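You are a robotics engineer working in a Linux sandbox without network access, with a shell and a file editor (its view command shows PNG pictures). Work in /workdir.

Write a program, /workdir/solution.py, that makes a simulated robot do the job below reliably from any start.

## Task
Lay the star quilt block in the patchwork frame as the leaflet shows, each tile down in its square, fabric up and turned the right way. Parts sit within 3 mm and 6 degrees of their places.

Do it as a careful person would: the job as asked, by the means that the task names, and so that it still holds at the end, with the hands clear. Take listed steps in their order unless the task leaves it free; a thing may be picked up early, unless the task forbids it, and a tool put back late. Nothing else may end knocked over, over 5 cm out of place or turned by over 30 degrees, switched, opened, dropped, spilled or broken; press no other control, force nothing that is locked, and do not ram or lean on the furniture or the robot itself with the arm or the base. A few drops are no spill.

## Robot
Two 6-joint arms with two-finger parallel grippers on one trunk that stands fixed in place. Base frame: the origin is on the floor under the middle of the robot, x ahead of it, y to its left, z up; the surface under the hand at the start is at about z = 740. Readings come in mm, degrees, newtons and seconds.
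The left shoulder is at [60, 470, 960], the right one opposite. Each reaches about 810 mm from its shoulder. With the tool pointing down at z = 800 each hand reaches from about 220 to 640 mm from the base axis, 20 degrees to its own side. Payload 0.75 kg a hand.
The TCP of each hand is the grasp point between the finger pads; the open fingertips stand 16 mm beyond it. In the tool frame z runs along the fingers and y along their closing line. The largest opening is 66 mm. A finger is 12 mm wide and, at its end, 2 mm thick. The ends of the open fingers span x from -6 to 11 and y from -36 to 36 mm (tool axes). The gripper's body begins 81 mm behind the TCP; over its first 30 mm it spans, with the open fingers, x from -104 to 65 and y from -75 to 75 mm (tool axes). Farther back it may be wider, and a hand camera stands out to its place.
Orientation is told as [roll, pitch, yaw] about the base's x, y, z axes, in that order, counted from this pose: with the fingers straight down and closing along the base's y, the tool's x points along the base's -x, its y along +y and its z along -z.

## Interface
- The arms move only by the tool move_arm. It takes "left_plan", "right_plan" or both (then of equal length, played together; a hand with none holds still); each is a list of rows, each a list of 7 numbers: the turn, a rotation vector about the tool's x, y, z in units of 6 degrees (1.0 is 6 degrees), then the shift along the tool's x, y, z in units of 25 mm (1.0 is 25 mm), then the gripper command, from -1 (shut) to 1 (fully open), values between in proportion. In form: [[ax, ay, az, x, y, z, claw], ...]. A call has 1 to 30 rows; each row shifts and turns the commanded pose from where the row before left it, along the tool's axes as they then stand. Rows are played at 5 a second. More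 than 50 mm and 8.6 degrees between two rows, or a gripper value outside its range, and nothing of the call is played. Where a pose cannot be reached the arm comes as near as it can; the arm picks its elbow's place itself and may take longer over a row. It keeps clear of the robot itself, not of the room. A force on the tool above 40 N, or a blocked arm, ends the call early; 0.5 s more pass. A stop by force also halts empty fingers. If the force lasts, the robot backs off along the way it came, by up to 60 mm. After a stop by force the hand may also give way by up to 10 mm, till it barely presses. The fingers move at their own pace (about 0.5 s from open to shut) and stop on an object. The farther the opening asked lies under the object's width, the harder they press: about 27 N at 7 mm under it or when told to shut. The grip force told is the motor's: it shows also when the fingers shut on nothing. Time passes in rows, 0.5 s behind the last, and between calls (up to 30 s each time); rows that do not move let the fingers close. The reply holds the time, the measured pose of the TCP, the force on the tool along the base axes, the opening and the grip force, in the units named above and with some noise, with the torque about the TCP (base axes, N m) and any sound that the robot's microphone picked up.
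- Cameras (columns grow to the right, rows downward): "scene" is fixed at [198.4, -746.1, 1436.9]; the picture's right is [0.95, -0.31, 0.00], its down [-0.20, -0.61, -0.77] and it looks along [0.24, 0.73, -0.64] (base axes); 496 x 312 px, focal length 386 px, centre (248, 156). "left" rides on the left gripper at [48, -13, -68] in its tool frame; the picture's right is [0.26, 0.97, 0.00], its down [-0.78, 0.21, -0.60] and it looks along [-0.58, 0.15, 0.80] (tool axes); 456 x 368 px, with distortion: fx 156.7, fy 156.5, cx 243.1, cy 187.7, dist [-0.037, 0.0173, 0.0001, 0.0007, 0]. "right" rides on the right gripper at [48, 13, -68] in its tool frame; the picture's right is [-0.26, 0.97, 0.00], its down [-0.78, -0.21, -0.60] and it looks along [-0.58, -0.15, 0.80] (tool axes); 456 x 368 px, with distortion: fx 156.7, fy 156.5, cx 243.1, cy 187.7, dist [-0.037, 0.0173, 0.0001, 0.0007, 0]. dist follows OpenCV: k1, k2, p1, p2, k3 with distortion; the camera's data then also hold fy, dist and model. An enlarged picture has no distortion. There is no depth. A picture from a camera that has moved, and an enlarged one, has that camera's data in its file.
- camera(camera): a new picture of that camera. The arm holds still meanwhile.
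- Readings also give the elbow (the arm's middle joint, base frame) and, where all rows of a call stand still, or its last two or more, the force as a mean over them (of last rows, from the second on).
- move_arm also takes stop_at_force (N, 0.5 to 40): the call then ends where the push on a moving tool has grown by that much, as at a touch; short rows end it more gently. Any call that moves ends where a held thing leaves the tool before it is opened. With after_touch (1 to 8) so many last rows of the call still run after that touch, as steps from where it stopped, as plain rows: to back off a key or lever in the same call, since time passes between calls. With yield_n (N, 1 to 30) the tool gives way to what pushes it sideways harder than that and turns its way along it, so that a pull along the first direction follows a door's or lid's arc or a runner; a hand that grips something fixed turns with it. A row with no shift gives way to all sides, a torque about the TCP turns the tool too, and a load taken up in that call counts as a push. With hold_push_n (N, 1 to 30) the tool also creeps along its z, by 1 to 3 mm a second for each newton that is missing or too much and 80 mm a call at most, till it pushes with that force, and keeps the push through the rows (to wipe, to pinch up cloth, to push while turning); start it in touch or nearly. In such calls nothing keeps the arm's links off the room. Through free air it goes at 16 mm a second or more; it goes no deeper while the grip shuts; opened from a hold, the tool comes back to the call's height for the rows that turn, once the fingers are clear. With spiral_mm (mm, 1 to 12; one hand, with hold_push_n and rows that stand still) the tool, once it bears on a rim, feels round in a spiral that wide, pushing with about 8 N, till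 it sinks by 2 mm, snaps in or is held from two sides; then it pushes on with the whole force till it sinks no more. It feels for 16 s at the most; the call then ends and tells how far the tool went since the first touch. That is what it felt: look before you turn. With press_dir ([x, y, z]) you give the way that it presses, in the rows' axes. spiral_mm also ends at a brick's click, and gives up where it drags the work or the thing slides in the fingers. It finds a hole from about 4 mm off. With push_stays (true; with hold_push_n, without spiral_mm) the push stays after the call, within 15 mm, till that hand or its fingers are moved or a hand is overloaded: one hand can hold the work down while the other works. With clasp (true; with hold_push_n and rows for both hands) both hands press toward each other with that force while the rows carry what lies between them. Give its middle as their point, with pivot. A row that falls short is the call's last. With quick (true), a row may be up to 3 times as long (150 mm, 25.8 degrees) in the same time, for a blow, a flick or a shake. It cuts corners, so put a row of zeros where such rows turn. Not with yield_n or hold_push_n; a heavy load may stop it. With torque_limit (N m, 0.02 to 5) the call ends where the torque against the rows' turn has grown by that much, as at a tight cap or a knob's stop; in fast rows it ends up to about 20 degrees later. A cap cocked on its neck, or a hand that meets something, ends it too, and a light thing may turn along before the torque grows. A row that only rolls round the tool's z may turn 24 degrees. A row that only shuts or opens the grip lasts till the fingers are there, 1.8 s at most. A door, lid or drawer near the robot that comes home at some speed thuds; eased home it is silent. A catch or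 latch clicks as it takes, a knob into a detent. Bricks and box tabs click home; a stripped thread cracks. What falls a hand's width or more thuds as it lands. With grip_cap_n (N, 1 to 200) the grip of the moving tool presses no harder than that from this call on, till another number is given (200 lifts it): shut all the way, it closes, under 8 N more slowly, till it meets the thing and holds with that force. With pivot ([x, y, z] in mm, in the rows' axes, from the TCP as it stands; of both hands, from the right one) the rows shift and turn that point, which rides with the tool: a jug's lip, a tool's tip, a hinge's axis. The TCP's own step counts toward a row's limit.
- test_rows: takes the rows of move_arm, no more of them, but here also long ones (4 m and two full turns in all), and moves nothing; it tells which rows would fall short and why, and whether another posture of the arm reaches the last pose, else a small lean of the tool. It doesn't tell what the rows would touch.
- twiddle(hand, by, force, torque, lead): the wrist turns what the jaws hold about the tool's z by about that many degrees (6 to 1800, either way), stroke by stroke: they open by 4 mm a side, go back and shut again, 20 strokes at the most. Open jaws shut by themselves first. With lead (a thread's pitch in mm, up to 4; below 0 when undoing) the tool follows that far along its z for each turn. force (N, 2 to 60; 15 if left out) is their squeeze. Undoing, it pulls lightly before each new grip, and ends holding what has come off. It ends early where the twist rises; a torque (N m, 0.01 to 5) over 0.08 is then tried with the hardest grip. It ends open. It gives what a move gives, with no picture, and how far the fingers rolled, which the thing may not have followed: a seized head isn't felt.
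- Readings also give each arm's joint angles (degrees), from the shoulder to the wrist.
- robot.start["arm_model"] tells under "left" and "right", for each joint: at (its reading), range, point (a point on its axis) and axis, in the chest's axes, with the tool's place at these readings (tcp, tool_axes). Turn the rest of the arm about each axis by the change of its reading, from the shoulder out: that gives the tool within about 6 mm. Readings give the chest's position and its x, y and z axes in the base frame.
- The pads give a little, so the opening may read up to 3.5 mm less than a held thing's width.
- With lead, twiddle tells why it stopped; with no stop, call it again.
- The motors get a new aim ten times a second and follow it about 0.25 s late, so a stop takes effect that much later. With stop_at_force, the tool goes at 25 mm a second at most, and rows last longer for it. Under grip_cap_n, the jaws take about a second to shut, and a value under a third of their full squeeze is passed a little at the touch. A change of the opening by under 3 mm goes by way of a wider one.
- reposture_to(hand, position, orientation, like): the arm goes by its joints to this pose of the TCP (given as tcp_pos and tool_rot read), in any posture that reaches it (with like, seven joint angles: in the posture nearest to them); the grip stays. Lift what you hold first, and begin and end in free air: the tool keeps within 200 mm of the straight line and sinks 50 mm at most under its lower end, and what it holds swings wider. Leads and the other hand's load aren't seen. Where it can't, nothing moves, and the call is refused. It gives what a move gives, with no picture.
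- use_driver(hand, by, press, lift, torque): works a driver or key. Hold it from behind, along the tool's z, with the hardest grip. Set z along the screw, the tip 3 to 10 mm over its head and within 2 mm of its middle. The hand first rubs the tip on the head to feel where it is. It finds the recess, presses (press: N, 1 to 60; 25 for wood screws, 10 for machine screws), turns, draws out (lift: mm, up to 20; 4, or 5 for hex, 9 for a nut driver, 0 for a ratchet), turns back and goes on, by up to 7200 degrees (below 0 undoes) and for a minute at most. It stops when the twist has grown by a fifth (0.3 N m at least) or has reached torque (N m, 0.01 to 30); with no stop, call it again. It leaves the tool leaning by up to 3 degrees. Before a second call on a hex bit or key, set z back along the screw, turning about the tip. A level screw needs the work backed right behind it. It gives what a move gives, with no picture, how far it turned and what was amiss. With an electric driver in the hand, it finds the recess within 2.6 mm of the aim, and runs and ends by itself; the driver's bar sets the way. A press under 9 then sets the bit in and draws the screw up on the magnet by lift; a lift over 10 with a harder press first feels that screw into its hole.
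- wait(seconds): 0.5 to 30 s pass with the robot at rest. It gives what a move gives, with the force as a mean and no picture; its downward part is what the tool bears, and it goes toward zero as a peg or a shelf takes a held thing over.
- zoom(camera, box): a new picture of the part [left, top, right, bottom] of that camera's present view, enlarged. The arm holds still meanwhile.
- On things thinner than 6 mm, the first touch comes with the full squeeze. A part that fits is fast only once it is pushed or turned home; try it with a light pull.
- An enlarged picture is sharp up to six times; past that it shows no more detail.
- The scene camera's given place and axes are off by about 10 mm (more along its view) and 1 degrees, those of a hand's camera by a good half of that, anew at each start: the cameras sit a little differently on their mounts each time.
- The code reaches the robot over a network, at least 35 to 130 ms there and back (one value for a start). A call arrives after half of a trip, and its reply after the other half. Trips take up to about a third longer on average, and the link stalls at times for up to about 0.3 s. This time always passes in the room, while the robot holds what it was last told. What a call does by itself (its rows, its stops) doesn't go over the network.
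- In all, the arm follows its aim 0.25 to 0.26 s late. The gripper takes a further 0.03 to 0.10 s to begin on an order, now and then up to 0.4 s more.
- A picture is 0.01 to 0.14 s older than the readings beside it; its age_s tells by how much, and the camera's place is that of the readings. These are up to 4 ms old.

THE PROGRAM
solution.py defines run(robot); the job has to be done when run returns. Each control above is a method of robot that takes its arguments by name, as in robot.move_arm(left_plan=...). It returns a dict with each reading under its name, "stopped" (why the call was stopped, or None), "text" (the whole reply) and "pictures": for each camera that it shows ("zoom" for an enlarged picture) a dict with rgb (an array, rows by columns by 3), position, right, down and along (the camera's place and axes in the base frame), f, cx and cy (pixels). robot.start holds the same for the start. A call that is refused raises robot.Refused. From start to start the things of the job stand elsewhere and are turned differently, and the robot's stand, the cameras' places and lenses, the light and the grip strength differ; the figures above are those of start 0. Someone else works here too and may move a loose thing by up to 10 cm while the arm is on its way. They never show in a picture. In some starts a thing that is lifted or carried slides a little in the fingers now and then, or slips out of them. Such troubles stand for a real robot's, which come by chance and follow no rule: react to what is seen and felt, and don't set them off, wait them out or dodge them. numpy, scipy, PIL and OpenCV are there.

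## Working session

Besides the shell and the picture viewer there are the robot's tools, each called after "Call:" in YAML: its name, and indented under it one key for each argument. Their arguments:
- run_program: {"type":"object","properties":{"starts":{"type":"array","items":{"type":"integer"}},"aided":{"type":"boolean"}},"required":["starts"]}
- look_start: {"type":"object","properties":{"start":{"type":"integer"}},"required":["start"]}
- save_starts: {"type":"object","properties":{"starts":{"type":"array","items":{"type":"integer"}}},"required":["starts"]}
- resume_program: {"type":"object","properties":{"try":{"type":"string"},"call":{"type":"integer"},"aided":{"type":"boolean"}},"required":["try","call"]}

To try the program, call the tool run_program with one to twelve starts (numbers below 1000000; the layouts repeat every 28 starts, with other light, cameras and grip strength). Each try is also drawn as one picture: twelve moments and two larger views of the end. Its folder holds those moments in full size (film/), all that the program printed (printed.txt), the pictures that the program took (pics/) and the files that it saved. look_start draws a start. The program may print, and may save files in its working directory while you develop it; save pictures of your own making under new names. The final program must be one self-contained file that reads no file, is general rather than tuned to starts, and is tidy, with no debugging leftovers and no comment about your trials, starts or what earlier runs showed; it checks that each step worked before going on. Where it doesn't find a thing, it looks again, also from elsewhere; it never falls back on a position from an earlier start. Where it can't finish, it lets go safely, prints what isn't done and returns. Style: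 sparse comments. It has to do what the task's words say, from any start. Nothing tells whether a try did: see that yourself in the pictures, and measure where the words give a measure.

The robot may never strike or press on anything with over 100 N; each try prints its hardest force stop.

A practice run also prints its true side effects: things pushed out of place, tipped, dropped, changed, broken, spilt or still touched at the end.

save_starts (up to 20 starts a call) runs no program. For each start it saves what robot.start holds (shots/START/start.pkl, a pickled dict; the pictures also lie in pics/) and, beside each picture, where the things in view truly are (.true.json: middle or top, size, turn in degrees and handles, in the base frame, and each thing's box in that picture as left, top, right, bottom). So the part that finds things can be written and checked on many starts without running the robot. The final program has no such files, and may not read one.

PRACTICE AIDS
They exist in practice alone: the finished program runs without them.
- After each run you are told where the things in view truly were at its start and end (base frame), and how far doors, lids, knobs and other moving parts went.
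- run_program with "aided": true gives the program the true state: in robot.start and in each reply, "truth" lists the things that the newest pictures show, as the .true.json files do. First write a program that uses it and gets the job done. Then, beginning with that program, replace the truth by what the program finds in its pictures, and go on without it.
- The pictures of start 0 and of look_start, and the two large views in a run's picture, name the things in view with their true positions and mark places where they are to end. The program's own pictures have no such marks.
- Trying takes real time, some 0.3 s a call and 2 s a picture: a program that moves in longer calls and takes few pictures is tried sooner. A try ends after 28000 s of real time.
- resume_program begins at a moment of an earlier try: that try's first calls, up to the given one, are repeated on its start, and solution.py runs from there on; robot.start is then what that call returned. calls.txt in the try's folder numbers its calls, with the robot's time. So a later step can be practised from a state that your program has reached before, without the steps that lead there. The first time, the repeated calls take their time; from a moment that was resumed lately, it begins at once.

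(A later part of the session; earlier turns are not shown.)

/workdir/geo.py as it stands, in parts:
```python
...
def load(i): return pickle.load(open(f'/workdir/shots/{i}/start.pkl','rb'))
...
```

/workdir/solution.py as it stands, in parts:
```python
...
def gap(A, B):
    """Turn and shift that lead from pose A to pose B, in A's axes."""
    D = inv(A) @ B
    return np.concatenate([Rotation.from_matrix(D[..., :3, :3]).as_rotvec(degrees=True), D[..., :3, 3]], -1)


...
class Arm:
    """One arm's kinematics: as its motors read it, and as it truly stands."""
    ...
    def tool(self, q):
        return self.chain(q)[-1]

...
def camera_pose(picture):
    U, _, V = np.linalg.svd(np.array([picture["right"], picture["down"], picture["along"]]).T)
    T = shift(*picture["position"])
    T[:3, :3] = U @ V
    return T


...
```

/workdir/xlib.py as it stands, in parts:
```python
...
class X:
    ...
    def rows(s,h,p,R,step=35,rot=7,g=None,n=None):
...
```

```bash
cd /workdir && python3 - <<'E'
import pickle,numpy as np
np.set_printoptions(precision=2,suppress=True,linewidth=200)
from solution import *
import geo
for run in ('019_start8','019_start1','016_start0','016_start1'):
    L=pickle.load(open(f'runs/{run}/log.pkl','rb'))
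    print(run)
    if run=='019_start8':
      for e in L[:9]: print(e[0],e[1:5] if e[0]=='note' else e[1], e[-1][-200:] if e[0]=='note' else '')
    name=None;mv={'left':[],'right':[]}
    for e in L:
        if e[0]=='note': name=e[1]
        if e[0]=='moved': mv[name].append(e[1])
    for k in mv: print(k,np.percentile(mv[k],(10,50,90,100)))
    st=geo.load(int(run.split('start')[1]))
    for nm in ('left','right'):
        m=[e[7] for e in L if e[0]=='look' and e[2]==nm][0]
        print(nm,gap(Arm(nm,st).mount,m), Arm(nm,st).mount[:3,3])
E
head -12 runs/019_start8/calls.txt; ls runs/019_start8 runs/019_start8/pics | head -20; cat runs/019_start8/pics/*json | head -40
```

```text
019_start8
note ('left', 0.0, array([-42.51,  14.74,  80.45,  -0.03,  85.71, -42.31]), None) .0
right_joint angles: [51.0, 10.8, 0.0, 76.2, 0.0, 93.9, 50.7]
right_elbow: [132.4, -380.9, 1243.7]
chest position: [-0.2, -0.1, 959.9]
chest axes: [[1.0, 0.0, 0.0], [0.0, 1.0, 0.0], [0.0, 0.0, 1.0]]
note ('right', 0.0, array([50.95, 10.88, 76.09, -0.06, 93.87, 50.75]), None) .0
right_joint angles: [51.0, 10.8, 0.0, 76.2, 0.0, 93.9, 50.7]
right_elbow: [132.4, -380.9, 1243.7]
chest position: [-0.2, -0.1, 959.9]
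chest axes: [[1.0, 0.0, 0.0], [0.0, 1.0, 0.0], [0.0, 0.0, 1.0]]
note ('left', 1.7, array([ -4.86, -17.26, 128.88,   0.15,  69.18,  -4.61]), array([ -4.67, -17.88, 128.85,   0.  ,  69.02,  -4.67])) .1
right_joint angles: [51.0, 10.8, 0.0, 76.2, 0.0, 93.9, 50.7]
right_elbow: [132.4, -380.9, 1243.7]
chest position: [-0.2, -0.1, 959.9]
chest axes: [[1.0, 0.0, 0.0], [0.0, 1.0, 0.0], [0.0, 0.0, 1.0]]
note ('left', 5.3, array([ -4.82, -17.31, 129.05,   0.04,  69.05,  -4.53]), array([ -4.67, -17.88, 128.85,   0.  ,  69.02,  -4.67])) .0
right_joint angles: [51.0, 10.8, 0.0, 76.2, 0.0, 93.8, 50.7]
right_elbow: [132.4, -380.9, 1243.7]
chest position: [-0.2, -0.1, 959.9]
chest axes: [[1.0, 0.0, 0.0], [0.0, 1.0, 0.0], [0.0, 0.0, 1.0]]
note ('right', 7.3, array([  5.04, -16.84, 128.59,   0.01,  69.43,   5.14]), array([  4.71, -17.88, 128.84,  -0.  ,  69.02,   4.71])) ht_joint angles: [5.0, -16.9, 0.0, 128.7, 0.0, 69.4, 5.1]
right_elbow: [31.8, -472.5, 1263.7]
chest position: [-0.2, -0.1, 959.9]
chest axes: [[1.0, -0.0001, 0.0], [0.0001, 1.0, 0.0], [0.0, 0.0, 1.0]]
note ('right', 10.9, array([  5.01, -16.87, 128.85,   0.01,  69.21,   5.1 ]), array([  4.71, -17.88, 128.84,  -0.  ,  69.02,   4.71])) 0.0
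right_joint angles: [5.0, -16.9, 0.0, 128.9, 0.0, 69.3, 5.0]
right_elbow: [31.8, -472.5, 1263.7]
chest position: [-0.2, -0.1, 959.9]
chest axes: [[1.0, 0.0, 0.0], [0.0, 1.0, 0.0], [0.0, 0.0, 1.0]]
note ('left', 15.5, array([-46.88,  47.99,  41.12,  -0.19,  90.99, -32.08]), array([-46.85,  48.03,  39.59,  -0.25,  91.37, -32.  ])) 
right_elbow: [25.9, -472.0, 1264.2]
left joints allow a turn about the tool's z of: [200.0, -140.0]
chest position: [-0.2, -0.1, 959.9]
chest axes: [[1.0, 0.0, 0.0], [0.0, 1.0, 0.0], [0.0, 0.0, 1.0]]
moved 0.7881376787832086 
survey left 
left [0.   0.62 2.76 3.09]
right [0.   0.86 1.67 1.94]
left [ 0.04  0.03 -0.   -0.05 -0.55 -0.15] [ 47.99 -13.45 -68.16]
right [-0.04 -0.02 -0.06  0.06  0.04 -0.09] [ 47.75  11.74 -67.93]
019_start1
left [0.   0.88 1.91 2.13]
right [0.   1.07 1.51 1.73]
left [ 0.04 -0.    0.04 -0.04 -0.3   0.29] [ 46.55 -12.35 -68.23]
right [-0.08  0.02  0.03  0.3  -0.26  0.05] [ 47.86  12.96 -67.24]
016_start0
left [0.   0.77 1.47 1.74]
right [0.   0.89 1.25 1.42]
left [ 0.06  0.04  0.    0.16 -0.18 -0.16] [ 46.77 -12.43 -67.97]
right [ 0.01 -0.01 -0.06  0.17  0.03 -0.03] [ 47.22  12.82 -67.85]
016_start1
left [0.   0.58 1.93 2.18]
right [0.   1.07 1.37 1.48]
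left [-0.03 -0.01  0.03  0.06 -0.29  0.27] [ 46.55 -12.35 -68.23]
right [-0.08 -0.01  0.12  0.19 -0.38 -0.41] [ 47.86  12.96 -67.24]
1 1.7 s reposture_to
2 5.3 s wait
3 5.4 s camera
4 7.3 s reposture_to
5 10.9 s wait
6 11.0 s camera
7 15.5 s move_arm
8 15.6 s camera
9 19.8 s move_arm
10 19.9 s camera
11 24.3 s move_arm
12 24.4 s camera
runs/019_start8:
calls.txt
film
film.png
log.pkl
pics
printed.txt
say.txt
solution.py

runs/019_start8/pics:
000_left.json
000_left.png
000_right.json
000_right.png
000_scene.json
000_scene.png
004_left.json
004_left.png
008_right.json
{"position": [329.1, 165.6, 1076.6], "right": [-0.2507, 0.968, 0.0147], "down": [0.7843, 0.1942, 0.5892], "along": [0.5675, 0.1592, -0.8078], "f": 156.7, "cx": 243.1, "cy": 187.7, "fy": 156.5, "dist": [-0.037, 0.0173, 0.0001, 0.0007, 0], "model": "radial", "age_s": 0.023}{"position": [272.1, -138.1, 1127.6], "right": [0.2539, 0.9671, -0.0131], "down": [0.7817, -0.1973, 0.5917], "along": [0.5697, -0.1606, -0.806], "f": 156.7, "cx": 243.1, "cy": 187.7, "fy": 156.5, "dist": [-0.037, 0.0173, 0.0001, 0.0007, 0], "model": "radial", "age_s": 0.03}{"position": [274.2, -734.8, 1422.4], "right": [0.9751, -0.2216, 0.0], "down": [-0.1397, -0.6148, -0.7762], "along": [0.172, 0.7569, -0.6305], "f": 375.7, "cx": 248.0, "cy": 156.0, "age_s": 0.12}{"position": [254.7, 436.1, 1021.8], "right": [-0.2495, 0.9683, 0.0072], "down": [0.7861, 0.1982, 0.5856], "along": [0.5657, 0.1516, -0.8105], "f": 156.7, "cx": 243.1, "cy": 187.7, "fy": 156.5, "dist": [-0.037, 0.0173, 0.0001, 0.0007, 0], "model": "radial", "age_s": 0.025}{"position": [256.4, -436.8, 1021.3], "right": [0.2585, 0.9659, -0.007], "down": [0.7875, -0.2065, 0.5806], "along": [0.5594, -0.1557, -0.8141], "f": 156.7, "cx": 243.1, "cy": 187.7, "fy": 156.5, "dist": [-0.037,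 0.0173, 0.0001, 0.0007, 0], "model": "radial", "age_s": 0.049}{"position": [394.2, 57.8, 989.6], "right": [0.0012, 1.0, 0.0002], "down": [0.8053, -0.0011, 0.5928], "along": [0.5928, -0.0006, -0.8053], "f": 156.7, "cx": 243.1, "cy": 187.7, "fy": 156.5, "dist": [-0.037, 0.0173, 0.0001, 0.0007, 0], "model": "radial", "age_s": 0.023}{"position": [456.7, 78.9, 932.4], "right": [-0.8724, 0.4864, 0.0479], "down": [0.4334, 0.7247, 0.5358], "along": [0.2259, 0.4882, -0.843], "f": 156.7, "cx": 243.1, "cy": 187.7, "fy": 156.5, "dist": [-0.037, 0.0173, 0.0001, 0.0007, 0], "model": "radial", "age_s": 0.035}{"position": [521.9, 106.4, 946.9], "right": [-0.6787, -0.7111, 0.1839], "down": [-0.6444, 0.6966, 0.3153], "along": [-0.3523, 0.0955, -0.931], "f": 156.7, "cx": 243.1, "cy": 187.7, "fy": 156.5, "dist": [-0.037, 0.0173, 0.0001, 0.0007, 0], "model": "radial", "age_s": 0.04}{"position": [521.9, 106.4, 946.9], "right": [-0.6787, -0.7111, 0.1839], "down": [-0.6445, 0.6966, 0.3152], "along": [-0.3523, 0.0954, -0.931], "f": 156.7, "cx": 243.1, "cy": 187.7, "fy": 156.5, "dist": [-0.037, 0.0173, 0.0001, 0.0007, 0], "model": "radial", "age_s": 0.05}{"position": [584.1, 100.4, 941.1], "right": [-0.9482, -0.2179, 0.2314], "down": [-0.2029, 0.9754, 0.0871], "along": [-0.2447, 0.0357, -0.9689], "f": 156.7, "cx": 243.1, "cy": 187.7, "fy": 156.5, "dist": [-0.037, 0.0173, 0.0001, 0.0007, 0], "model": "radial", "age_s": 0.028}{"position": [584.1, 100.4, 941.1], "right": [-0.9482, -0.2179, 0.2314], "down": [-0.2029, 0.9754, 0.0871], "along": [-0.2446, 0.0357, -0.9689], "f": 156.7, "cx": 243.1, "cy": 187.7, "fy": 156.5, "dist": [-0.037, 0.0173, 0.0001, 0.0007, 0], "model": "radial", "age_s": 0.024}{"position": [414.8, 40.8, 877.1], "right": [0.2204, 0.9648, -0.1443], "down": [0.6369, -0.0303, 0.7703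], "along": [0.7388, -0.2615, -0.6211], "f": 156.7, "cx": 243.1, "cy": 187.7, "fy": 156.5, "dist": [-0.037, 0.0173, 0.0001, 0.0007, 0], "model": "radial", "age_s": 0.049}{"position": [511.9, 75.8, 907.9], "right": [0.7173, -0.6951, 0.0474], "down": [-0.6559, -0.6507, 0.3828], "along": [-0.2352, -0.3056, -0.9226], "f": 156.7, "cx": 243.1, "cy": 187.7, "fy": 156.5, "dist": [-0.037, 0.0173, 0.0001, 0.0007, 0], "model": "radial", "age_s": 0.043}{"position": [511.9, 75.8, 907.9], "right": [0.7173, -0.6951, 0.0474], "down": [-0.6559, -0.6507, 0.3828], "along": [-0.2352, -0.3056, -0.9226], "f": 156.7, "cx": 243.1, "cy": 187.7, "fy": 156.5, "dist": [-0.037, 0.0173, 0.0001, 0.0007, 0], "model": "radial", "age_s": 0.03}{"position": [507.1, 103.8, 948.2], "right": [0.7098, -0.7025, -0.051], "down": [-0.498, -0.5518, 0.6691], "along": [-0.4982, -0.4494, -0.7415], "f": 156.7, "cx": 243.1, "cy": 187.7, "fy": 156.5, "dist": [-0.037, 0.0173, 0.0001, 0.0007, 0], "model": "radial", "age_s": 0.045}{"position": [507.1, 103.8, 948.2], "right": [0.7098, -0.7025, -0.051], "down": [-0.498, -0.5517, 0.6691], "along": [-0.4982, -0.4494, -0.7415], "f": 156.7, "cx": 243.1, "cy": 187.7, "fy": 156.5, "dist": [-0.037, 0.0173, 0.0001, 0.0007, 0], "model": "radial", "age_s": 0.021}{"position": [505.8, 37.9, 912.5], "right": [0.2883, -0.9478, 0.1359], "down": [-0.9401, -0.2532, 0.2282], "along": [-0.182, -0.1935, -0.9641], "f": 156.7, "cx": 243.1, "cy": 187.7, "fy": 156.5, "dist": [-0.037, 0.0173, 0.0001, 0.0007, 0], "model": "radial", "age_s": 0.044}{"position": [505.8, 37.9, 912.5], "right": [0.2883, -0.9478, 0.1359], "down": [-0.9401, -0.2532, 0.2282], "along": [-0.182, -0.1935, -0.9641], "f": 156.7, "cx": 243.1, "cy": 187.7, "fy": 156.5, "dist": [-0.037, 0.0173, 0.0001, 0.0007, 0], "model": "radial",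 "age_s": 0.053}{"position": [487.6, 88.4, 904.4], "right": [-0.2061, -0.9732, 0.1027], "down": [-0.8192, 0.229, 0.5259], "along": [-0.5353, 0.0242, -0.8443], "f": 156.7, "cx": 243.1, "cy": 187.7, "fy": 156.5, "dist": [-0.037, 0.0173, 0.0001, 0.0007, 0], "model": "radial", "age_s": 0.034}{"position": [487.6, 88.4, 904.4], "right": [-0.2061, -0.9732, 0.1027], "down": [-0.8191, 0.229, 0.5259], "along": [-0.5353, 0.0242, -0.8443], "f": 156.7, "cx": 243.1, "cy": 187.7, "fy": 156.5, "dist": [-0.037, 0.0173, 0.0001, 0.0007, 0], "model": "radial", "age_s": 0.02}{"position": [572.5, 212.1, 971.5], "right": [0.7348, -0.6753, 0.0637], "down": [-0.6419, -0.6621, 0.3866], "along": [-0.2189, -0.325, -0.92], "f": 156.7, "cx": 243.1, "cy": 187.7, "fy": 156.5, "dist": [-0.037, 0.0173, 0.0001, 0.0007, 0], "model": "radial", "age_s": 0.025}{"position": [572.5, 212.0, 971.5], "right": [0.7348, -0.6752, 0.0637], "down": [-0.6419, -0.6621, 0.3866], "along": [-0.2189, -0.325, -0.92], "f": 156.7, "cx": 243.1, "cy": 187.7, "fy": 156.5, "dist": [-0.037, 0.0173, 0.0001, 0.0007, 0], "model": "radial", "age_s": 0.031}{"position": [462.1, 259.1, 971.7], "right": [0.8435, 0.5279, -0.0993], "down": [0.4736, -0.6438, 0.6009], "along": [0.2533, -0.554, -0.793], "f": 156.7, "cx": 243.1, "cy": 187.7, "fy": 156.5, "dist": [-0.037, 0.0173, 0.0001, 0.0007, 0], "model": "radial", "age_s": 0.024}{"position": [462.1, 259.1, 971.7], "right": [0.8435, 0.5279, -0.0993], "down": [0.4736, -0.6438, 0.601], "along": [0.2533, -0.554, -0.793], "f": 156.7, "cx": 243.1, "cy": 187.7, "fy": 156.5, "dist": [-0.037, 0.0173, 0.0001, 0.0007, 0], "model": "radial", "age_s": 0.044}{"position": [511.2, 306.5, 994.6], "right": [-0.0319, 0.9967, -0.0749], "down": [0.8473, 0.0667, 0.5269], "along": [0.5301, -0.0467, -0.8466], "f": 156.7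, "cx": 243.1, "cy": 187.7, "fy": 156.5, "dist": [-0.037, 0.0173, 0.0001, 0.0007, 0], "model": "radial", "age_s": 0.039}{"position": [403.8, -43.2, 967.3], "right": [-0.2759, 0.9574, 0.0844], "down": [0.5614, 0.0892, 0.8227], "along": [0.7802, 0.2744, -0.5622], "f": 156.7, "cx": 243.1, "cy": 187.7, "fy": 156.5, "dist": [-0.037, 0.0173, 0.0001, 0.0007, 0], "model": "radial", "age_s": 0.04}{"position": [447.0, -26.2, 919.6], "right": [0.8407, 0.5414, 0.0027], "down": [0.4397, -0.6858, 0.5799], "along": [0.3158, -0.4864, -0.8147], "f": 156.7, "cx": 243.1, "cy": 187.7, "fy": 156.5, "dist": [-0.037, 0.0173, 0.0001, 0.0007, 0], "model": "radial", "age_s": 0.033}{"position": [512.2, -56.5, 941.6], "right": [0.7422, -0.6639, -0.0918], "down": [-0.6222, -0.7335, 0.2736], "along": [-0.2489, -0.1459, -0.9575], "f": 156.7, "cx": 243.1, "cy": 187.7, "fy": 156.5, "dist": [-0.037, 0.0173, 0.0001, 0.0007, 0], "model": "radial", "age_s": 0.03}{"position": [512.2, -56.5, 941.7], "right": [0.7422, -0.6639, -0.0918], "down": [-0.6222, -0.7335, 0.2735], "along": [-0.2489, -0.1459, -0.9575], "f": 156.7, "cx": 243.1, "cy": 187.7, "fy": 156.5, "dist": [-0.037, 0.0173, 0.0001, 0.0007, 0], "model": "radial", "age_s": 0.03}{"position": [574.0, -54.8, 933.7], "right": [0.976, -0.1886, -0.1094], "down": [-0.1786, -0.9794, 0.0948], "along": [-0.1251, -0.073, -0.9894], "f": 156.7, "cx": 243.1, "cy": 187.7, "fy": 156.5, "dist": [-0.037, 0.0173, 0.0001, 0.0007, 0], "model": "radial", "age_s": 0.032}{"position": [406.9, 3.8, 865.0], "right": [-0.3181, 0.9424, 0.1028], "down": [0.5603, 0.0994, 0.8223], "along": [0.7648, 0.3193, -0.5598], "f": 156.7, "cx": 243.1, "cy": 187.7, "fy": 156.5, "dist": [-0.037, 0.0173, 0.0001, 0.0007, 0], "model": "radial", "age_s": 0.035}{"position": [503.2, -36.3, 902.8], "right":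 [-0.4375, -0.8949, -0.0882], "down": [-0.8637, 0.391, 0.3178], "along": [-0.25, 0.2153, -0.944], "f": 156.7, "cx": 243.1, "cy": 187.7, "fy": 156.5, "dist": [-0.037, 0.0173, 0.0001, 0.0007, 0], "model": "radial", "age_s": 0.021}{"position": [503.1, -36.3, 902.8], "right": [-0.4375, -0.8949, -0.0882], "down": [-0.8637, 0.391, 0.3178], "along": [-0.25, 0.2152, -0.944], "f": 156.7, "cx": 243.1, "cy": 187.7, "fy": 156.5, "dist": [-0.037, 0.0173, 0.0001, 0.0007, 0], "model": "radial", "age_s": 0.037}{"position": [521.8, -115.9, 925.6], "right": [-0.9954, -0.0636, 0.0717], "down": [0.0267, 0.5346, 0.8447], "along": [-0.0921, 0.8428, -0.5304], "f": 156.7, "cx": 243.1, "cy": 187.7, "fy": 156.5, "dist": [-0.037, 0.0173, 0.0001, 0.0007, 0], "model": "radial", "age_s": 0.027}{"position": [521.8, -115.9, 925.6], "right": [-0.9954, -0.0637, 0.0716], "down": [0.0266, 0.5346, 0.8447], "along": [-0.0921, 0.8428, -0.5304], "f": 156.7, "cx": 243.1, "cy": 187.7, "fy": 156.5, "dist": [-0.037, 0.0173, 0.0001, 0.0007, 0], "model": "radial", "age_s": 0.043}{"position": [497.0, 16.6, 913.2], "right": [-0.1722, -0.9777, -0.1204], "down": [-0.9765, 0.1533, 0.1513], "along": [-0.1295, 0.1436, -0.9811], "f": 156.7, "cx": 243.1, "cy": 187.7, "fy": 156.5, "dist": [-0.037, 0.0173, 0.0001, 0.0007, 0], "model": "radial", "age_s": 0.036}{"position": [497.0, 16.6, 913.2], "right": [-0.1722, -0.9777, -0.1204], "down": [-0.9765, 0.1533, 0.1513], "along": [-0.1295, 0.1436, -0.9811], "f": 156.7, "cx": 243.1, "cy": 187.7, "fy": 156.5, "dist": [-0.037, 0.0173, 0.0001, 0.0007, 0], "model": "radial", "age_s": 0.023}{"position": [479.5, -36.2, 901.6], "right": [0.3089, -0.9485, -0.0703], "down": [-0.8365, -0.3062, 0.4543], "along": [-0.4525, -0.0815, -0.8881], "f": 156.7, "cx": 243.1, "cy": 187.7, "fy": 156.5, "dist":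 [-0.037, 0.0173, 0.0001, 0.0007, 0], "model": "radial", "age_s": 0.032}{"position": [479.5, -36.2, 901.6], "right": [0.3088, -0.9485, -0.0703], "down": [-0.8365, -0.3062, 0.4543], "along": [-0.4525, -0.0815, -0.8881], "f": 156.7, "cx": 243.1, "cy": 187.7, "fy": 156.5, "dist": [-0.037, 0.0173, 0.0001, 0.0007, 0], "model": "radial", "age_s": 0.028}{"position": [565.8, -159.9, 973.4], "right": [-0.6578, -0.7485, -0.0846], "down": [-0.7296, 0.6051, 0.3188], "along": [-0.1874, 0.2714, -0.9441], "f": 156.7, "cx": 243.1, "cy": 187.7, "fy": 156.5, "dist": [-0.037, 0.0173, 0.0001, 0.0007, 0], "model": "radial", "age_s": 0.019}{"position": [565.8, -159.9, 973.4], "right": [-0.6578, -0.7485, -0.0847], "down": [-0.7296, 0.6051, 0.3188], "along": [-0.1874, 0.2714, -0.9441], "f": 156.7, "cx": 243.1, "cy": 187.7, "fy": 156.5, "dist": [-0.037, 0.0173, 0.0001, 0.0007, 0], "model": "radial", "age_s": 0.025}{"position": [454.7, -214.0, 965.3], "right": [-0.8884, 0.4585, 0.0205], "down": [0.3693, 0.6877, 0.625], "along": [0.2724, 0.563, -0.7803], "f": 156.7, "cx": 243.1, "cy": 187.7, "fy": 156.5, "dist": [-0.037, 0.0173, 0.0001, 0.0007, 0], "model": "radial", "age_s": 0.038}{"position": [454.7, -214.1, 965.3], "right": [-0.8884, 0.4585, 0.0205], < truncated 81195 characters >.68], "along": [-0.6342, -0.2459, -0.7331], "f": 156.7, "cx": 243.1, "cy": 187.7, "fy": 156.5, "dist": [-0.037, 0.0173, 0.0001, 0.0007, 0], "model": "radial", "age_s": 0.026}{"position": [543.5, 150.1, 844.5], "right": [0.3596, -0.9215, 0.1469], "down": [-0.6984, -0.1614, 0.6973], "along": [-0.6188, -0.3534, -0.7016], "f": 156.7, "cx": 243.1, "cy": 187.7, "fy": 156.5, "dist": [-0.037, 0.0173, 0.0001, 0.0007, 0], "model": "radial", "age_s": 0.029}{"position": [543.5, 150.1, 844.5], "right": [0.3596, -0.9215, 0.1469], "down":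 [-0.6984, -0.1614, 0.6973], "along": [-0.6188, -0.3534, -0.7016], "f": 156.7, "cx": 243.1, "cy": 187.7, "fy": 156.5, "dist": [-0.037, 0.0173, 0.0001, 0.0007, 0], "model": "radial", "age_s": 0.028}{"position": [543.6, 149.8, 844.1], "right": [0.3669, -0.9181, 0.15], "down": [-0.6945, -0.1631, 0.7008], "along": [-0.6188, -0.3613, -0.6975], "f": 156.7, "cx": 243.1, "cy": 187.7, "fy": 156.5, "dist": [-0.037, 0.0173, 0.0001, 0.0007, 0], "model": "radial", "age_s": 0.026}{"position": [543.6, 149.8, 844.1], "right": [0.3669, -0.9181, 0.15], "down": [-0.6945, -0.1631, 0.7008], "along": [-0.6189, -0.3613, -0.6974], "f": 156.7, "cx": 243.1, "cy": 187.7, "fy": 156.5, "dist": [-0.037, 0.0173, 0.0001, 0.0007, 0], "model": "radial", "age_s": 0.022}{"position": [544.3, 149.9, 844.1], "right": [0.363, -0.9198, 0.149], "down": [-0.6955, -0.1609, 0.7003], "along": [-0.6202, -0.3579, -0.6981], "f": 156.7, "cx": 243.1, "cy": 187.7, "fy": 156.5, "dist": [-0.037, 0.0173, 0.0001, 0.0007, 0], "model": "radial", "age_s": 0.047}{"position": [544.3, 149.9, 844.1], "right": [0.363, -0.9198, 0.149], "down": [-0.6955, -0.161, 0.7003], "along": [-0.6202, -0.3579, -0.6981], "f": 156.7, "cx": 243.1, "cy": 187.7, "fy": 156.5, "dist": [-0.037, 0.0173, 0.0001, 0.0007, 0], "model": "radial", "age_s": 0.023}{"position": [543.7, 150.3, 844.0], "right": [0.3725, -0.9166, 0.1453], "down": [-0.6906, -0.1691, 0.7031], "along": [-0.6199, -0.3623, -0.6961], "f": 156.7, "cx": 243.1, "cy": 187.7, "fy": 156.5, "dist": [-0.037, 0.0173, 0.0001, 0.0007, 0], "model": "radial", "age_s": 0.021}{"position": [543.7, 150.3, 844.0], "right": [0.3725, -0.9166, 0.1453], "down": [-0.6906, -0.1691, 0.7031], "along": [-0.6199, -0.3623, -0.6961], "f": 156.7, "cx": 243.1, "cy": 187.7, "fy": 156.5, "dist": [-0.037, 0.0173, 0.0001, 0.0007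, 0], "model": "radial", "age_s": 0.03}{"position": [544.2, 150.8, 843.9], "right": [0.3664, -0.9191, 0.1453], "down": [-0.6944, -0.1662, 0.7002], "along": [-0.6194, -0.3573, -0.699], "f": 156.7, "cx": 243.1, "cy": 187.7, "fy": 156.5, "dist": [-0.037, 0.0173, 0.0001, 0.0007, 0], "model": "radial", "age_s": 0.022}{"position": [544.2, 150.8, 843.9], "right": [0.3664, -0.9191, 0.1452], "down": [-0.6944, -0.1662, 0.7002], "along": [-0.6194, -0.3573, -0.699], "f": 156.7, "cx": 243.1, "cy": 187.7, "fy": 156.5, "dist": [-0.037, 0.0173, 0.0001, 0.0007, 0], "model": "radial", "age_s": 0.041}{"position": [543.7, 151.3, 885.1], "right": [0.3657, -0.9208, 0.1361], "down": [-0.6854, -0.1675, 0.7086], "along": [-0.6296, -0.3524, -0.6924], "f": 156.7, "cx": 243.1, "cy": 187.7, "fy": 156.5, "dist": [-0.037, 0.0173, 0.0001, 0.0007, 0], "model": "radial", "age_s": 0.022}{"position": [543.7, 151.3, 885.2], "right": [0.3657, -0.9208, 0.1362], "down": [-0.6855, -0.1674, 0.7085], "along": [-0.6296, -0.3525, -0.6924], "f": 156.7, "cx": 243.1, "cy": 187.7, "fy": 156.5, "dist": [-0.037, 0.0173, 0.0001, 0.0007, 0], "model": "radial", "age_s": 0.032}{"position": [473.8, 134.9, 899.8], "right": [0.0967, -0.9892, 0.1098], "down": [-0.9244, -0.0484, 0.3785], "along": [-0.3691, -0.1381, -0.9191], "f": 156.7, "cx": 243.1, "cy": 187.7, "fy": 156.5, "dist": [-0.037, 0.0173, 0.0001, 0.0007, 0], "model": "radial", "age_s": 0.026}{"position": [473.8, 134.9, 899.9], "right": [0.0967, -0.9892, 0.1098], "down": [-0.9244, -0.0484, 0.3785], "along": [-0.3691, -0.1381, -0.9191], "f": 156.7, "cx": 243.1, "cy": 187.7, "fy": 156.5, "dist": [-0.037, 0.0173, 0.0001, 0.0007, 0], "model": "radial", "age_s": 0.026}{"position": [537.0, 280.4, 860.8], "right": [-0.3939, 0.9186, -0.0323], "down": [0.7794, 0.3523, 0.5181], "along":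 [0.4874, 0.179, -0.8547], "f": 156.7, "cx": 243.1, "cy": 187.7, "fy": 156.5, "dist": [-0.037, 0.0173, 0.0001, 0.0007, 0], "model": "radial", "age_s": 0.029}{"position": [404.1, 44.9, 869.5], "right": [-0.347, 0.9378, 0.0055], "down": [0.8083, 0.2961, 0.5088], "along": [0.4756, 0.1809, -0.8609], "f": 156.7, "cx": 243.1, "cy": 187.7, "fy": 156.5, "dist": [-0.037, 0.0173, 0.0001, 0.0007, 0], "model": "radial", "age_s": 0.032}{"position": [402.0, 43.5, 854.5], "right": [-0.3438, 0.939, -0.003], "down": [0.8076, 0.2973, 0.5094], "along": [0.4792, 0.1728, -0.8606], "f": 156.7, "cx": 243.1, "cy": 187.7, "fy": 156.5, "dist": [-0.037, 0.0173, 0.0001, 0.0007, 0], "model": "radial", "age_s": 0.038}{"position": [401.7, 44.4, 895.9], "right": [-0.3434, 0.9392, 0.0043], "down": [0.8104, 0.2941, 0.5067], "along": [0.4746, 0.1774, -0.8621], "f": 156.7, "cx": 243.1, "cy": 187.7, "fy": 156.5, "dist": [-0.037, 0.0173, 0.0001, 0.0007, 0], "model": "radial", "age_s": 0.05}{"position": [472.7, 77.2, 911.2], "right": [-0.7185, 0.6809, 0.1417], "down": [0.6944, 0.6909, 0.2011], "along": [0.0389, 0.2429, -0.9692], "f": 156.7, "cx": 243.1, "cy": 187.7, "fy": 156.5, "dist": [-0.037, 0.0173, 0.0001, 0.0007, 0], "model": "radial", "age_s": 0.02}{"position": [420.7, -147.8, 858.8], "right": [0.7094, -0.7045, -0.0197], "down": [-0.5638, -0.5841, 0.584], "along": [-0.4229, -0.4031, -0.8115], "f": 156.7, "cx": 243.1, "cy": 187.7, "fy": 156.5, "dist": [-0.037, 0.0173, 0.0001, 0.0007, 0], "model": "radial", "age_s": 0.036}{"position": [420.7, -147.8, 858.8], "right": [0.7094, -0.7045, -0.0197], "down": [-0.5638, -0.5841, 0.584], "along": [-0.423, -0.4031, -0.8115], "f": 156.7, "cx": 243.1, "cy": 187.7, "fy": 156.5, "dist": [-0.037, 0.0173, 0.0001, 0.0007, 0], "model": "radial", "age_s": 0.036}{"position":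 [480.7, -24.9, 859.6], "right": [-0.1965, -0.9802, -0.023], "down": [-0.7856, 0.1434, 0.602], "along": [-0.5868, 0.1364, -0.7982], "f": 156.7, "cx": 243.1, "cy": 187.7, "fy": 156.5, "dist": [-0.037, 0.0173, 0.0001, 0.0007, 0], "model": "radial", "age_s": 0.022}{"position": [480.7, -24.9, 859.5], "right": [-0.1965, -0.9802, -0.0229], "down": [-0.7855, 0.1434, 0.602], "along": [-0.5868, 0.1364, -0.7982], "f": 156.7, "cx": 243.1, "cy": 187.7, "fy": 156.5, "dist": [-0.037, 0.0173, 0.0001, 0.0007, 0], "model": "radial", "age_s": 0.052}{"position": [481.3, -24.5, 840.8], "right": [-0.192, -0.981, -0.0285], "down": [-0.7752, 0.1339, 0.6173], "along": [-0.6018, 0.1406, -0.7862], "f": 156.7, "cx": 243.1, "cy": 187.7, "fy": 156.5, "dist": [-0.037, 0.0173, 0.0001, 0.0007, 0], "model": "radial", "age_s": 0.019}{"position": [481.3, -24.6, 840.9], "right": [-0.192, -0.981, -0.0282], "down": [-0.7751, 0.134, 0.6174], "along": [-0.6019, 0.1404, -0.7862], "f": 156.7, "cx": 243.1, "cy": 187.7, "fy": 156.5, "dist": [-0.037, 0.0173, 0.0001, 0.0007, 0], "model": "radial", "age_s": 0.038}{"position": [481.7, -24.8, 842.1], "right": [-0.1998, -0.9794, -0.0291], "down": [-0.7771, 0.1403, 0.6137], "along": [-0.5969, 0.1452, -0.789], "f": 156.7, "cx": 243.1, "cy": 187.7, "fy": 156.5, "dist": [-0.037, 0.0173, 0.0001, 0.0007, 0], "model": "radial", "age_s": 0.023}{"position": [481.7, -24.8, 842.1], "right": [-0.1998, -0.9794, -0.0291], "down": [-0.7771, 0.1403, 0.6137], "along": [-0.5969, 0.1452, -0.789], "f": 156.7, "cx": 243.1, "cy": 187.7, "fy": 156.5, "dist": [-0.037, 0.0173, 0.0001, 0.0007, 0], "model": "radial", "age_s": 0.023}{"position": [481.2, -24.2, 842.6], "right": [-0.1951, -0.9803, -0.0309], "down": [-0.7774, 0.1354, 0.6142], "along": [-0.598, 0.1438, -0.7886], "f": 156.7, "cx": 243.1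, "cy": 187.7, "fy": 156.5, "dist": [-0.037, 0.0173, 0.0001, 0.0007, 0], "model": "radial", "age_s": 0.05}{"position": [481.1, -24.0, 842.6], "right": [-0.1948, -0.9803, -0.031], "down": [-0.7775, 0.1351, 0.6142], "along": [-0.598, 0.1437, -0.7886], "f": 156.7, "cx": 243.1, "cy": 187.7, "fy": 156.5, "dist": [-0.037, 0.0173, 0.0001, 0.0007, 0], "model": "radial", "age_s": 0.027}{"position": [479.8, -22.4, 884.2], "right": [-0.1903, -0.9813, -0.0304], "down": [-0.7765, 0.1316, 0.6162], "along": [-0.6006, 0.1409, -0.787], "f": 156.7, "cx": 243.1, "cy": 187.7, "fy": 156.5, "dist": [-0.037, 0.0173, 0.0001, 0.0007, 0], "model": "radial", "age_s": 0.035}{"position": [479.8, -22.4, 884.2], "right": [-0.1903, -0.9813, -0.0305], "down": [-0.7766, 0.1315, 0.6162], "along": [-0.6005, 0.1409, -0.787], "f": 156.7, "cx": 243.1, "cy": 187.7, "fy": 156.5, "dist": [-0.037, 0.0173, 0.0001, 0.0007, 0], "model": "radial", "age_s": 0.031}{"position": [406.0, -20.7, 902.4], "right": [0.0646, -0.9934, -0.095], "down": [-0.949, -0.0906, 0.3021], "along": [-0.3086, 0.0705, -0.9486], "f": 156.7, "cx": 243.1, "cy": 187.7, "fy": 156.5, "dist": [-0.037, 0.0173, 0.0001, 0.0007, 0], "model": "radial", "age_s": 0.048}{"position": [406.0, -20.7, 902.4], "right": [0.0647, -0.9934, -0.095], "down": [-0.949, -0.0906, 0.3021], "along": [-0.3086, 0.0706, -0.9486], "f": 156.7, "cx": 243.1, "cy": 187.7, "fy": 156.5, "dist": [-0.037, 0.0173, 0.0001, 0.0007, 0], "model": "radial", "age_s": 0.035}{"position": [655.4, -339.7, 867.9], "right": [0.8438, -0.5264, -0.1044], "down": [-0.5109, -0.8474, 0.1443], "along": [-0.1645, -0.0684, -0.9839], "f": 156.7, "cx": 243.1, "cy": 187.7, "fy": 156.5, "dist": [-0.037, 0.0173, 0.0001, 0.0007, 0], "model": "radial", "age_s": 0.05}{"position": [655.4, -339.7, 867.8], "right":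 [0.8438, -0.5264, -0.1045], "down": [-0.5109, -0.8474, 0.1443], "along": [-0.1646, -0.0684, -0.9839], "f": 156.7, "cx": 243.1, "cy": 187.7, "fy": 156.5, "dist": [-0.037, 0.0173, 0.0001, 0.0007, 0], "model": "radial", "age_s": 0.037}{"position": [571.9, -76.0, 873.3], "right": [0.9771, -0.1902, -0.0957], "down": [-0.175, -0.9734, 0.1478], "along": [-0.1213, -0.1277, -0.9843], "f": 156.7, "cx": 243.1, "cy": 187.7, "fy": 156.5, "dist": [-0.037, 0.0173, 0.0001, 0.0007, 0], "model": "radial", "age_s": 0.047}{"position": [574.9, -69.6, 861.4], "right": [0.9773, -0.1851, -0.1032], "down": [-0.1614, -0.9655, 0.2044], "along": [-0.1375, -0.1831, -0.9735], "f": 156.7, "cx": 243.1, "cy": 187.7, "fy": 156.5, "dist": [-0.037, 0.0173, 0.0001, 0.0007, 0], "model": "radial", "age_s": 0.02}{"position": [574.8, -69.0, 901.9], "right": [0.9763, -0.1861, -0.1103], "down": [-0.1601, -0.9645, 0.2098], "along": [-0.1455, -0.1871, -0.9715], "f": 156.7, "cx": 243.1, "cy": 187.7, "fy": 156.5, "dist": [-0.037, 0.0173, 0.0001, 0.0007, 0], "model": "radial", "age_s": 0.022}{"position": [533.6, -126.4, 908.8], "right": [0.7487, -0.6533, -0.1124], "down": [-0.6455, -0.757, 0.101], "along": [-0.1511, -0.0031, -0.9886], "f": 156.7, "cx": 243.1, "cy": 187.7, "fy": 156.5, "dist": [-0.037, 0.0173, 0.0001, 0.0007, 0], "model": "radial", "age_s": 0.045}{"position": [439.9, -192.4, 853.3], "right": [-0.6923, 0.721, 0.0302], "down": [0.5842, 0.5354, 0.61], "along": [0.4237, 0.4399, -0.7918], "f": 156.7, "cx": 243.1, "cy": 187.7, "fy": 156.5, "dist": [-0.037, 0.0173, 0.0001, 0.0007, 0], "model": "radial", "age_s": 0.02}{"position": [509.9, -29.7, 861.5], "right": [0.9798, -0.1991, -0.0189], "down": [-0.1537, -0.8099, 0.566], "along": [-0.128, -0.5516, -0.8242], "f": 156.7, "cx": 243.1, "cy": 187.7, "fy": 156.5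, "dist": [-0.037, 0.0173, 0.0001, 0.0007, 0], "model": "radial", "age_s": 0.02}{"position": [509.5, -28.7, 843.7], "right": [0.9803, -0.1976, -0.0094], "down": [-0.1575, -0.8086, 0.5669], "along": [-0.1196, -0.5543, -0.8237], "f": 156.7, "cx": 243.1, "cy": 187.7, "fy": 156.5, "dist": [-0.037, 0.0173, 0.0001, 0.0007, 0], "model": "radial", "age_s": 0.034}{"position": [510.1, -27.7, 900.2], "right": [0.981, -0.1941, -0.0043], "down": [-0.1583, -0.8125, 0.561], "along": [-0.1125, -0.5497, -0.8278], "f": 156.7, "cx": 243.1, "cy": 187.7, "fy": 156.5, "dist": [-0.037, 0.0173, 0.0001, 0.0007, 0], "model": "radial", "age_s": 0.036}{"position": [493.1, -104.6, 905.8], "right": [0.8909, -0.4478, -0.0761], "down": [-0.4154, -0.8711, 0.2622], "along": [-0.1837, -0.2019, -0.962], "f": 156.7, "cx": 243.1, "cy": 187.7, "fy": 156.5, "dist": [-0.037, 0.0173, 0.0001, 0.0007, 0], "model": "radial", "age_s": 0.023}{"position": [662.8, 239.8, 862.0], "right": [0.3535, -0.9229, 0.1529], "down": [-0.9117, -0.3033, 0.2772], "along": [-0.2093, -0.2373, -0.9486], "f": 156.7, "cx": 243.1, "cy": 187.7, "fy": 156.5, "dist": [-0.037, 0.0173, 0.0001, 0.0007, 0], "model": "radial", "age_s": 0.036}{"position": [662.8, 239.8, 862.0], "right": [0.3535, -0.9229, 0.1528], "down": [-0.9117, -0.3033, 0.2772], "along": [-0.2094, -0.2373, -0.9486], "f": 156.7, "cx": 243.1, "cy": 187.7, "fy": 156.5, "dist": [-0.037, 0.0173, 0.0001, 0.0007, 0], "model": "radial", "age_s": 0.046}{"position": [444.7, 146.6, 869.9], "right": [0.366, -0.9263, 0.089], "down": [-0.9079, -0.3345, 0.2528], "along": [-0.2045, -0.1733, -0.9634], "f": 156.7, "cx": 243.1, "cy": 187.7, "fy": 156.5, "dist": [-0.037, 0.0173, 0.0001, 0.0007, 0], "model": "radial", "age_s": 0.041}{"position": [444.7, 146.6, 869.9], "right": [0.366, -0.9263, 0.089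], "down": [-0.9079, -0.3344, 0.2528], "along": [-0.2044, -0.1733, -0.9634], "f": 156.7, "cx": 243.1, "cy": 187.7, "fy": 156.5, "dist": [-0.037, 0.0173, 0.0001, 0.0007, 0], "model": "radial", "age_s": 0.041}{"position": [445.5, 158.2, 853.9], "right": [0.3717, -0.9002, 0.2267], "down": [-0.9089, -0.3033, 0.2861], "along": [-0.1888, -0.3124, -0.931], "f": 156.7, "cx": 243.1, "cy": 187.7, "fy": 156.5, "dist": [-0.037, 0.0173, 0.0001, 0.0007, 0], "model": "radial", "age_s": 0.031}{"position": [445.5, 158.2, 853.9], "right": [0.3717, -0.9002, 0.2267], "down": [-0.9089, -0.3033, 0.2861], "along": [-0.1888, -0.3124, -0.931], "f": 156.7, "cx": 243.1, "cy": 187.7, "fy": 156.5, "dist": [-0.037, 0.0173, 0.0001, 0.0007, 0], "model": "radial", "age_s": 0.031}{"position": [446.3, 143.9, 853.2], "right": [0.3626, -0.9254, 0.1101], "down": [-0.9048, -0.3213, 0.2793], "along": [-0.223, -0.201, -0.9538], "f": 156.7, "cx": 243.1, "cy": 187.7, "fy": 156.5, "dist": [-0.037, 0.0173, 0.0001, 0.0007, 0], "model": "radial", "age_s": 0.037}{"position": [446.3, 143.9, 853.2], "right": [0.3626, -0.9254, 0.1101], "down": [-0.9049, -0.3213, 0.2793], "along": [-0.223, -0.201, -0.9538], "f": 156.7, "cx": 243.1, "cy": 187.7, "fy": 156.5, "dist": [-0.037, 0.0173, 0.0001, 0.0007, 0], "model": "radial", "age_s": 0.036}{"position": [446.8, 143.5, 854.6], "right": [0.3595, -0.9271, 0.1059], "down": [-0.9064, -0.32, 0.2757], "along": [-0.2218, -0.1952, -0.9554], "f": 156.7, "cx": 243.1, "cy": 187.7, "fy": 156.5, "dist": [-0.037, 0.0173, 0.0001, 0.0007, 0], "model": "radial", "age_s": 0.031}{"position": [446.8, 143.4, 854.7], "right": [0.3595, -0.9271, 0.106], "down": [-0.9064, -0.32, 0.2757], "along": [-0.2217, -0.1952, -0.9554], "f": 156.7, "cx": 243.1, "cy": 187.7, "fy": 156.5, "dist": [-0.037, 0.0173, 0.0001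, 0.0007, 0], "model": "radial", "age_s": 0.031}
```

```bash
cd /workdir && cat > d1.py <<'E'
import pickle,numpy as np,sys
np.set_printoptions(precision=2,suppress=True,linewidth=200)
from solution import *
import geo
for run in ('019_start8','019_start1','016_start0'):
    L=pickle.load(open(f'runs/{run}/log.pkl','rb'))
    st=geo.load(int(run.split('start')[1]))
    for nm in ('left','right'):
        a=Arm(nm,st);rows=[]
        for e in L:
            if e[0]=='note' and e[1]==nm: qn=e[3]
            if e[0]=='look' and e[2]==nm: rows.append((a.tool(qn),camera_pose(e[5]),qn))
            if e[0]=='survey' and e[1]==nm: rows.append((a.tool(qn),camera_pose(e[3]),qn))
        T=np.array([r[0] for r in rows]);C=np.array([r[1] for r in rows]);q=np.array([r[2] for r in rows])
        d=(C-T)[:,:3,3]
        A=T[:,:3,:3].reshape(-1,3)
        x=np.linalg.lstsq(A,d.ravel(),rcond=None)[0];r0=(A@x-d.ravel()).reshape(-1,3)
        A=np.concatenate([T[:,:3,:3],np.tile(np.eye(3),(len(T),1,1))],2).reshape(-1,6)
        y=np.linalg.lstsq(A,d.ravel(),rcond=None)[0];r1=(A@y-d.ravel()).reshape(-1,3)
        rot=gap(T@a.mount,C)[:,:3]
        print(run,nm,len(T),'tool only',x,r0.std(0),'| +base',y,r1.std(0),'rot std',rot.std(0))
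E
python3 d1.py
```

```text
019_start8 left 146 tool only [ 47.14 -11.87 -68.17] [0.38 0.57 0.2 ] | +base [ 47.52 -12.6  -67.81  -0.82  -1.01   0.29] [0.16 0.16 0.16] rot std [0.05 0.05 0.04]
019_start8 right 66 tool only [ 47.32  12.84 -68.07] [0.3  0.24 0.17] | +base [ 47.55  12.6  -67.9   -0.27  -0.79   0.01] [0.17 0.14 0.16] rot std [0.05 0.04 0.04]
019_start1 left 66 tool only [ 47.76 -12.9  -67.92] [0.27 0.35 0.2 ] | +base [ 47.5  -12.53 -67.81   0.93   0.4    0.26] [0.14 0.13 0.2 ] rot std [0.06 0.08 0.04]
019_start1 right 61 tool only [ 48.76  12.79 -66.99] [0.28 0.23 0.19] | +base [ 48.44  12.86 -67.17   0.47   0.43  -0.01] [0.16 0.15 0.17] rot std [0.07 0.05 0.05]
016_start0 left 63 tool only [ 47.74 -12.71 -67.96] [0.22 0.19 0.17] | +base [ 47.53 -12.56 -67.9    0.69   0.39   0.13] [0.14 0.14 0.17] rot std [0.06 0.06 0.04]
016_start0 right 55 tool only [ 47.59  12.5  -67.87] [0.19 0.19 0.15] | +base [ 47.55  12.6  -68.06   0.37   0.39  -0.15] [0.17 0.16 0.15] rot std [0.06 0.06 0.06]
```

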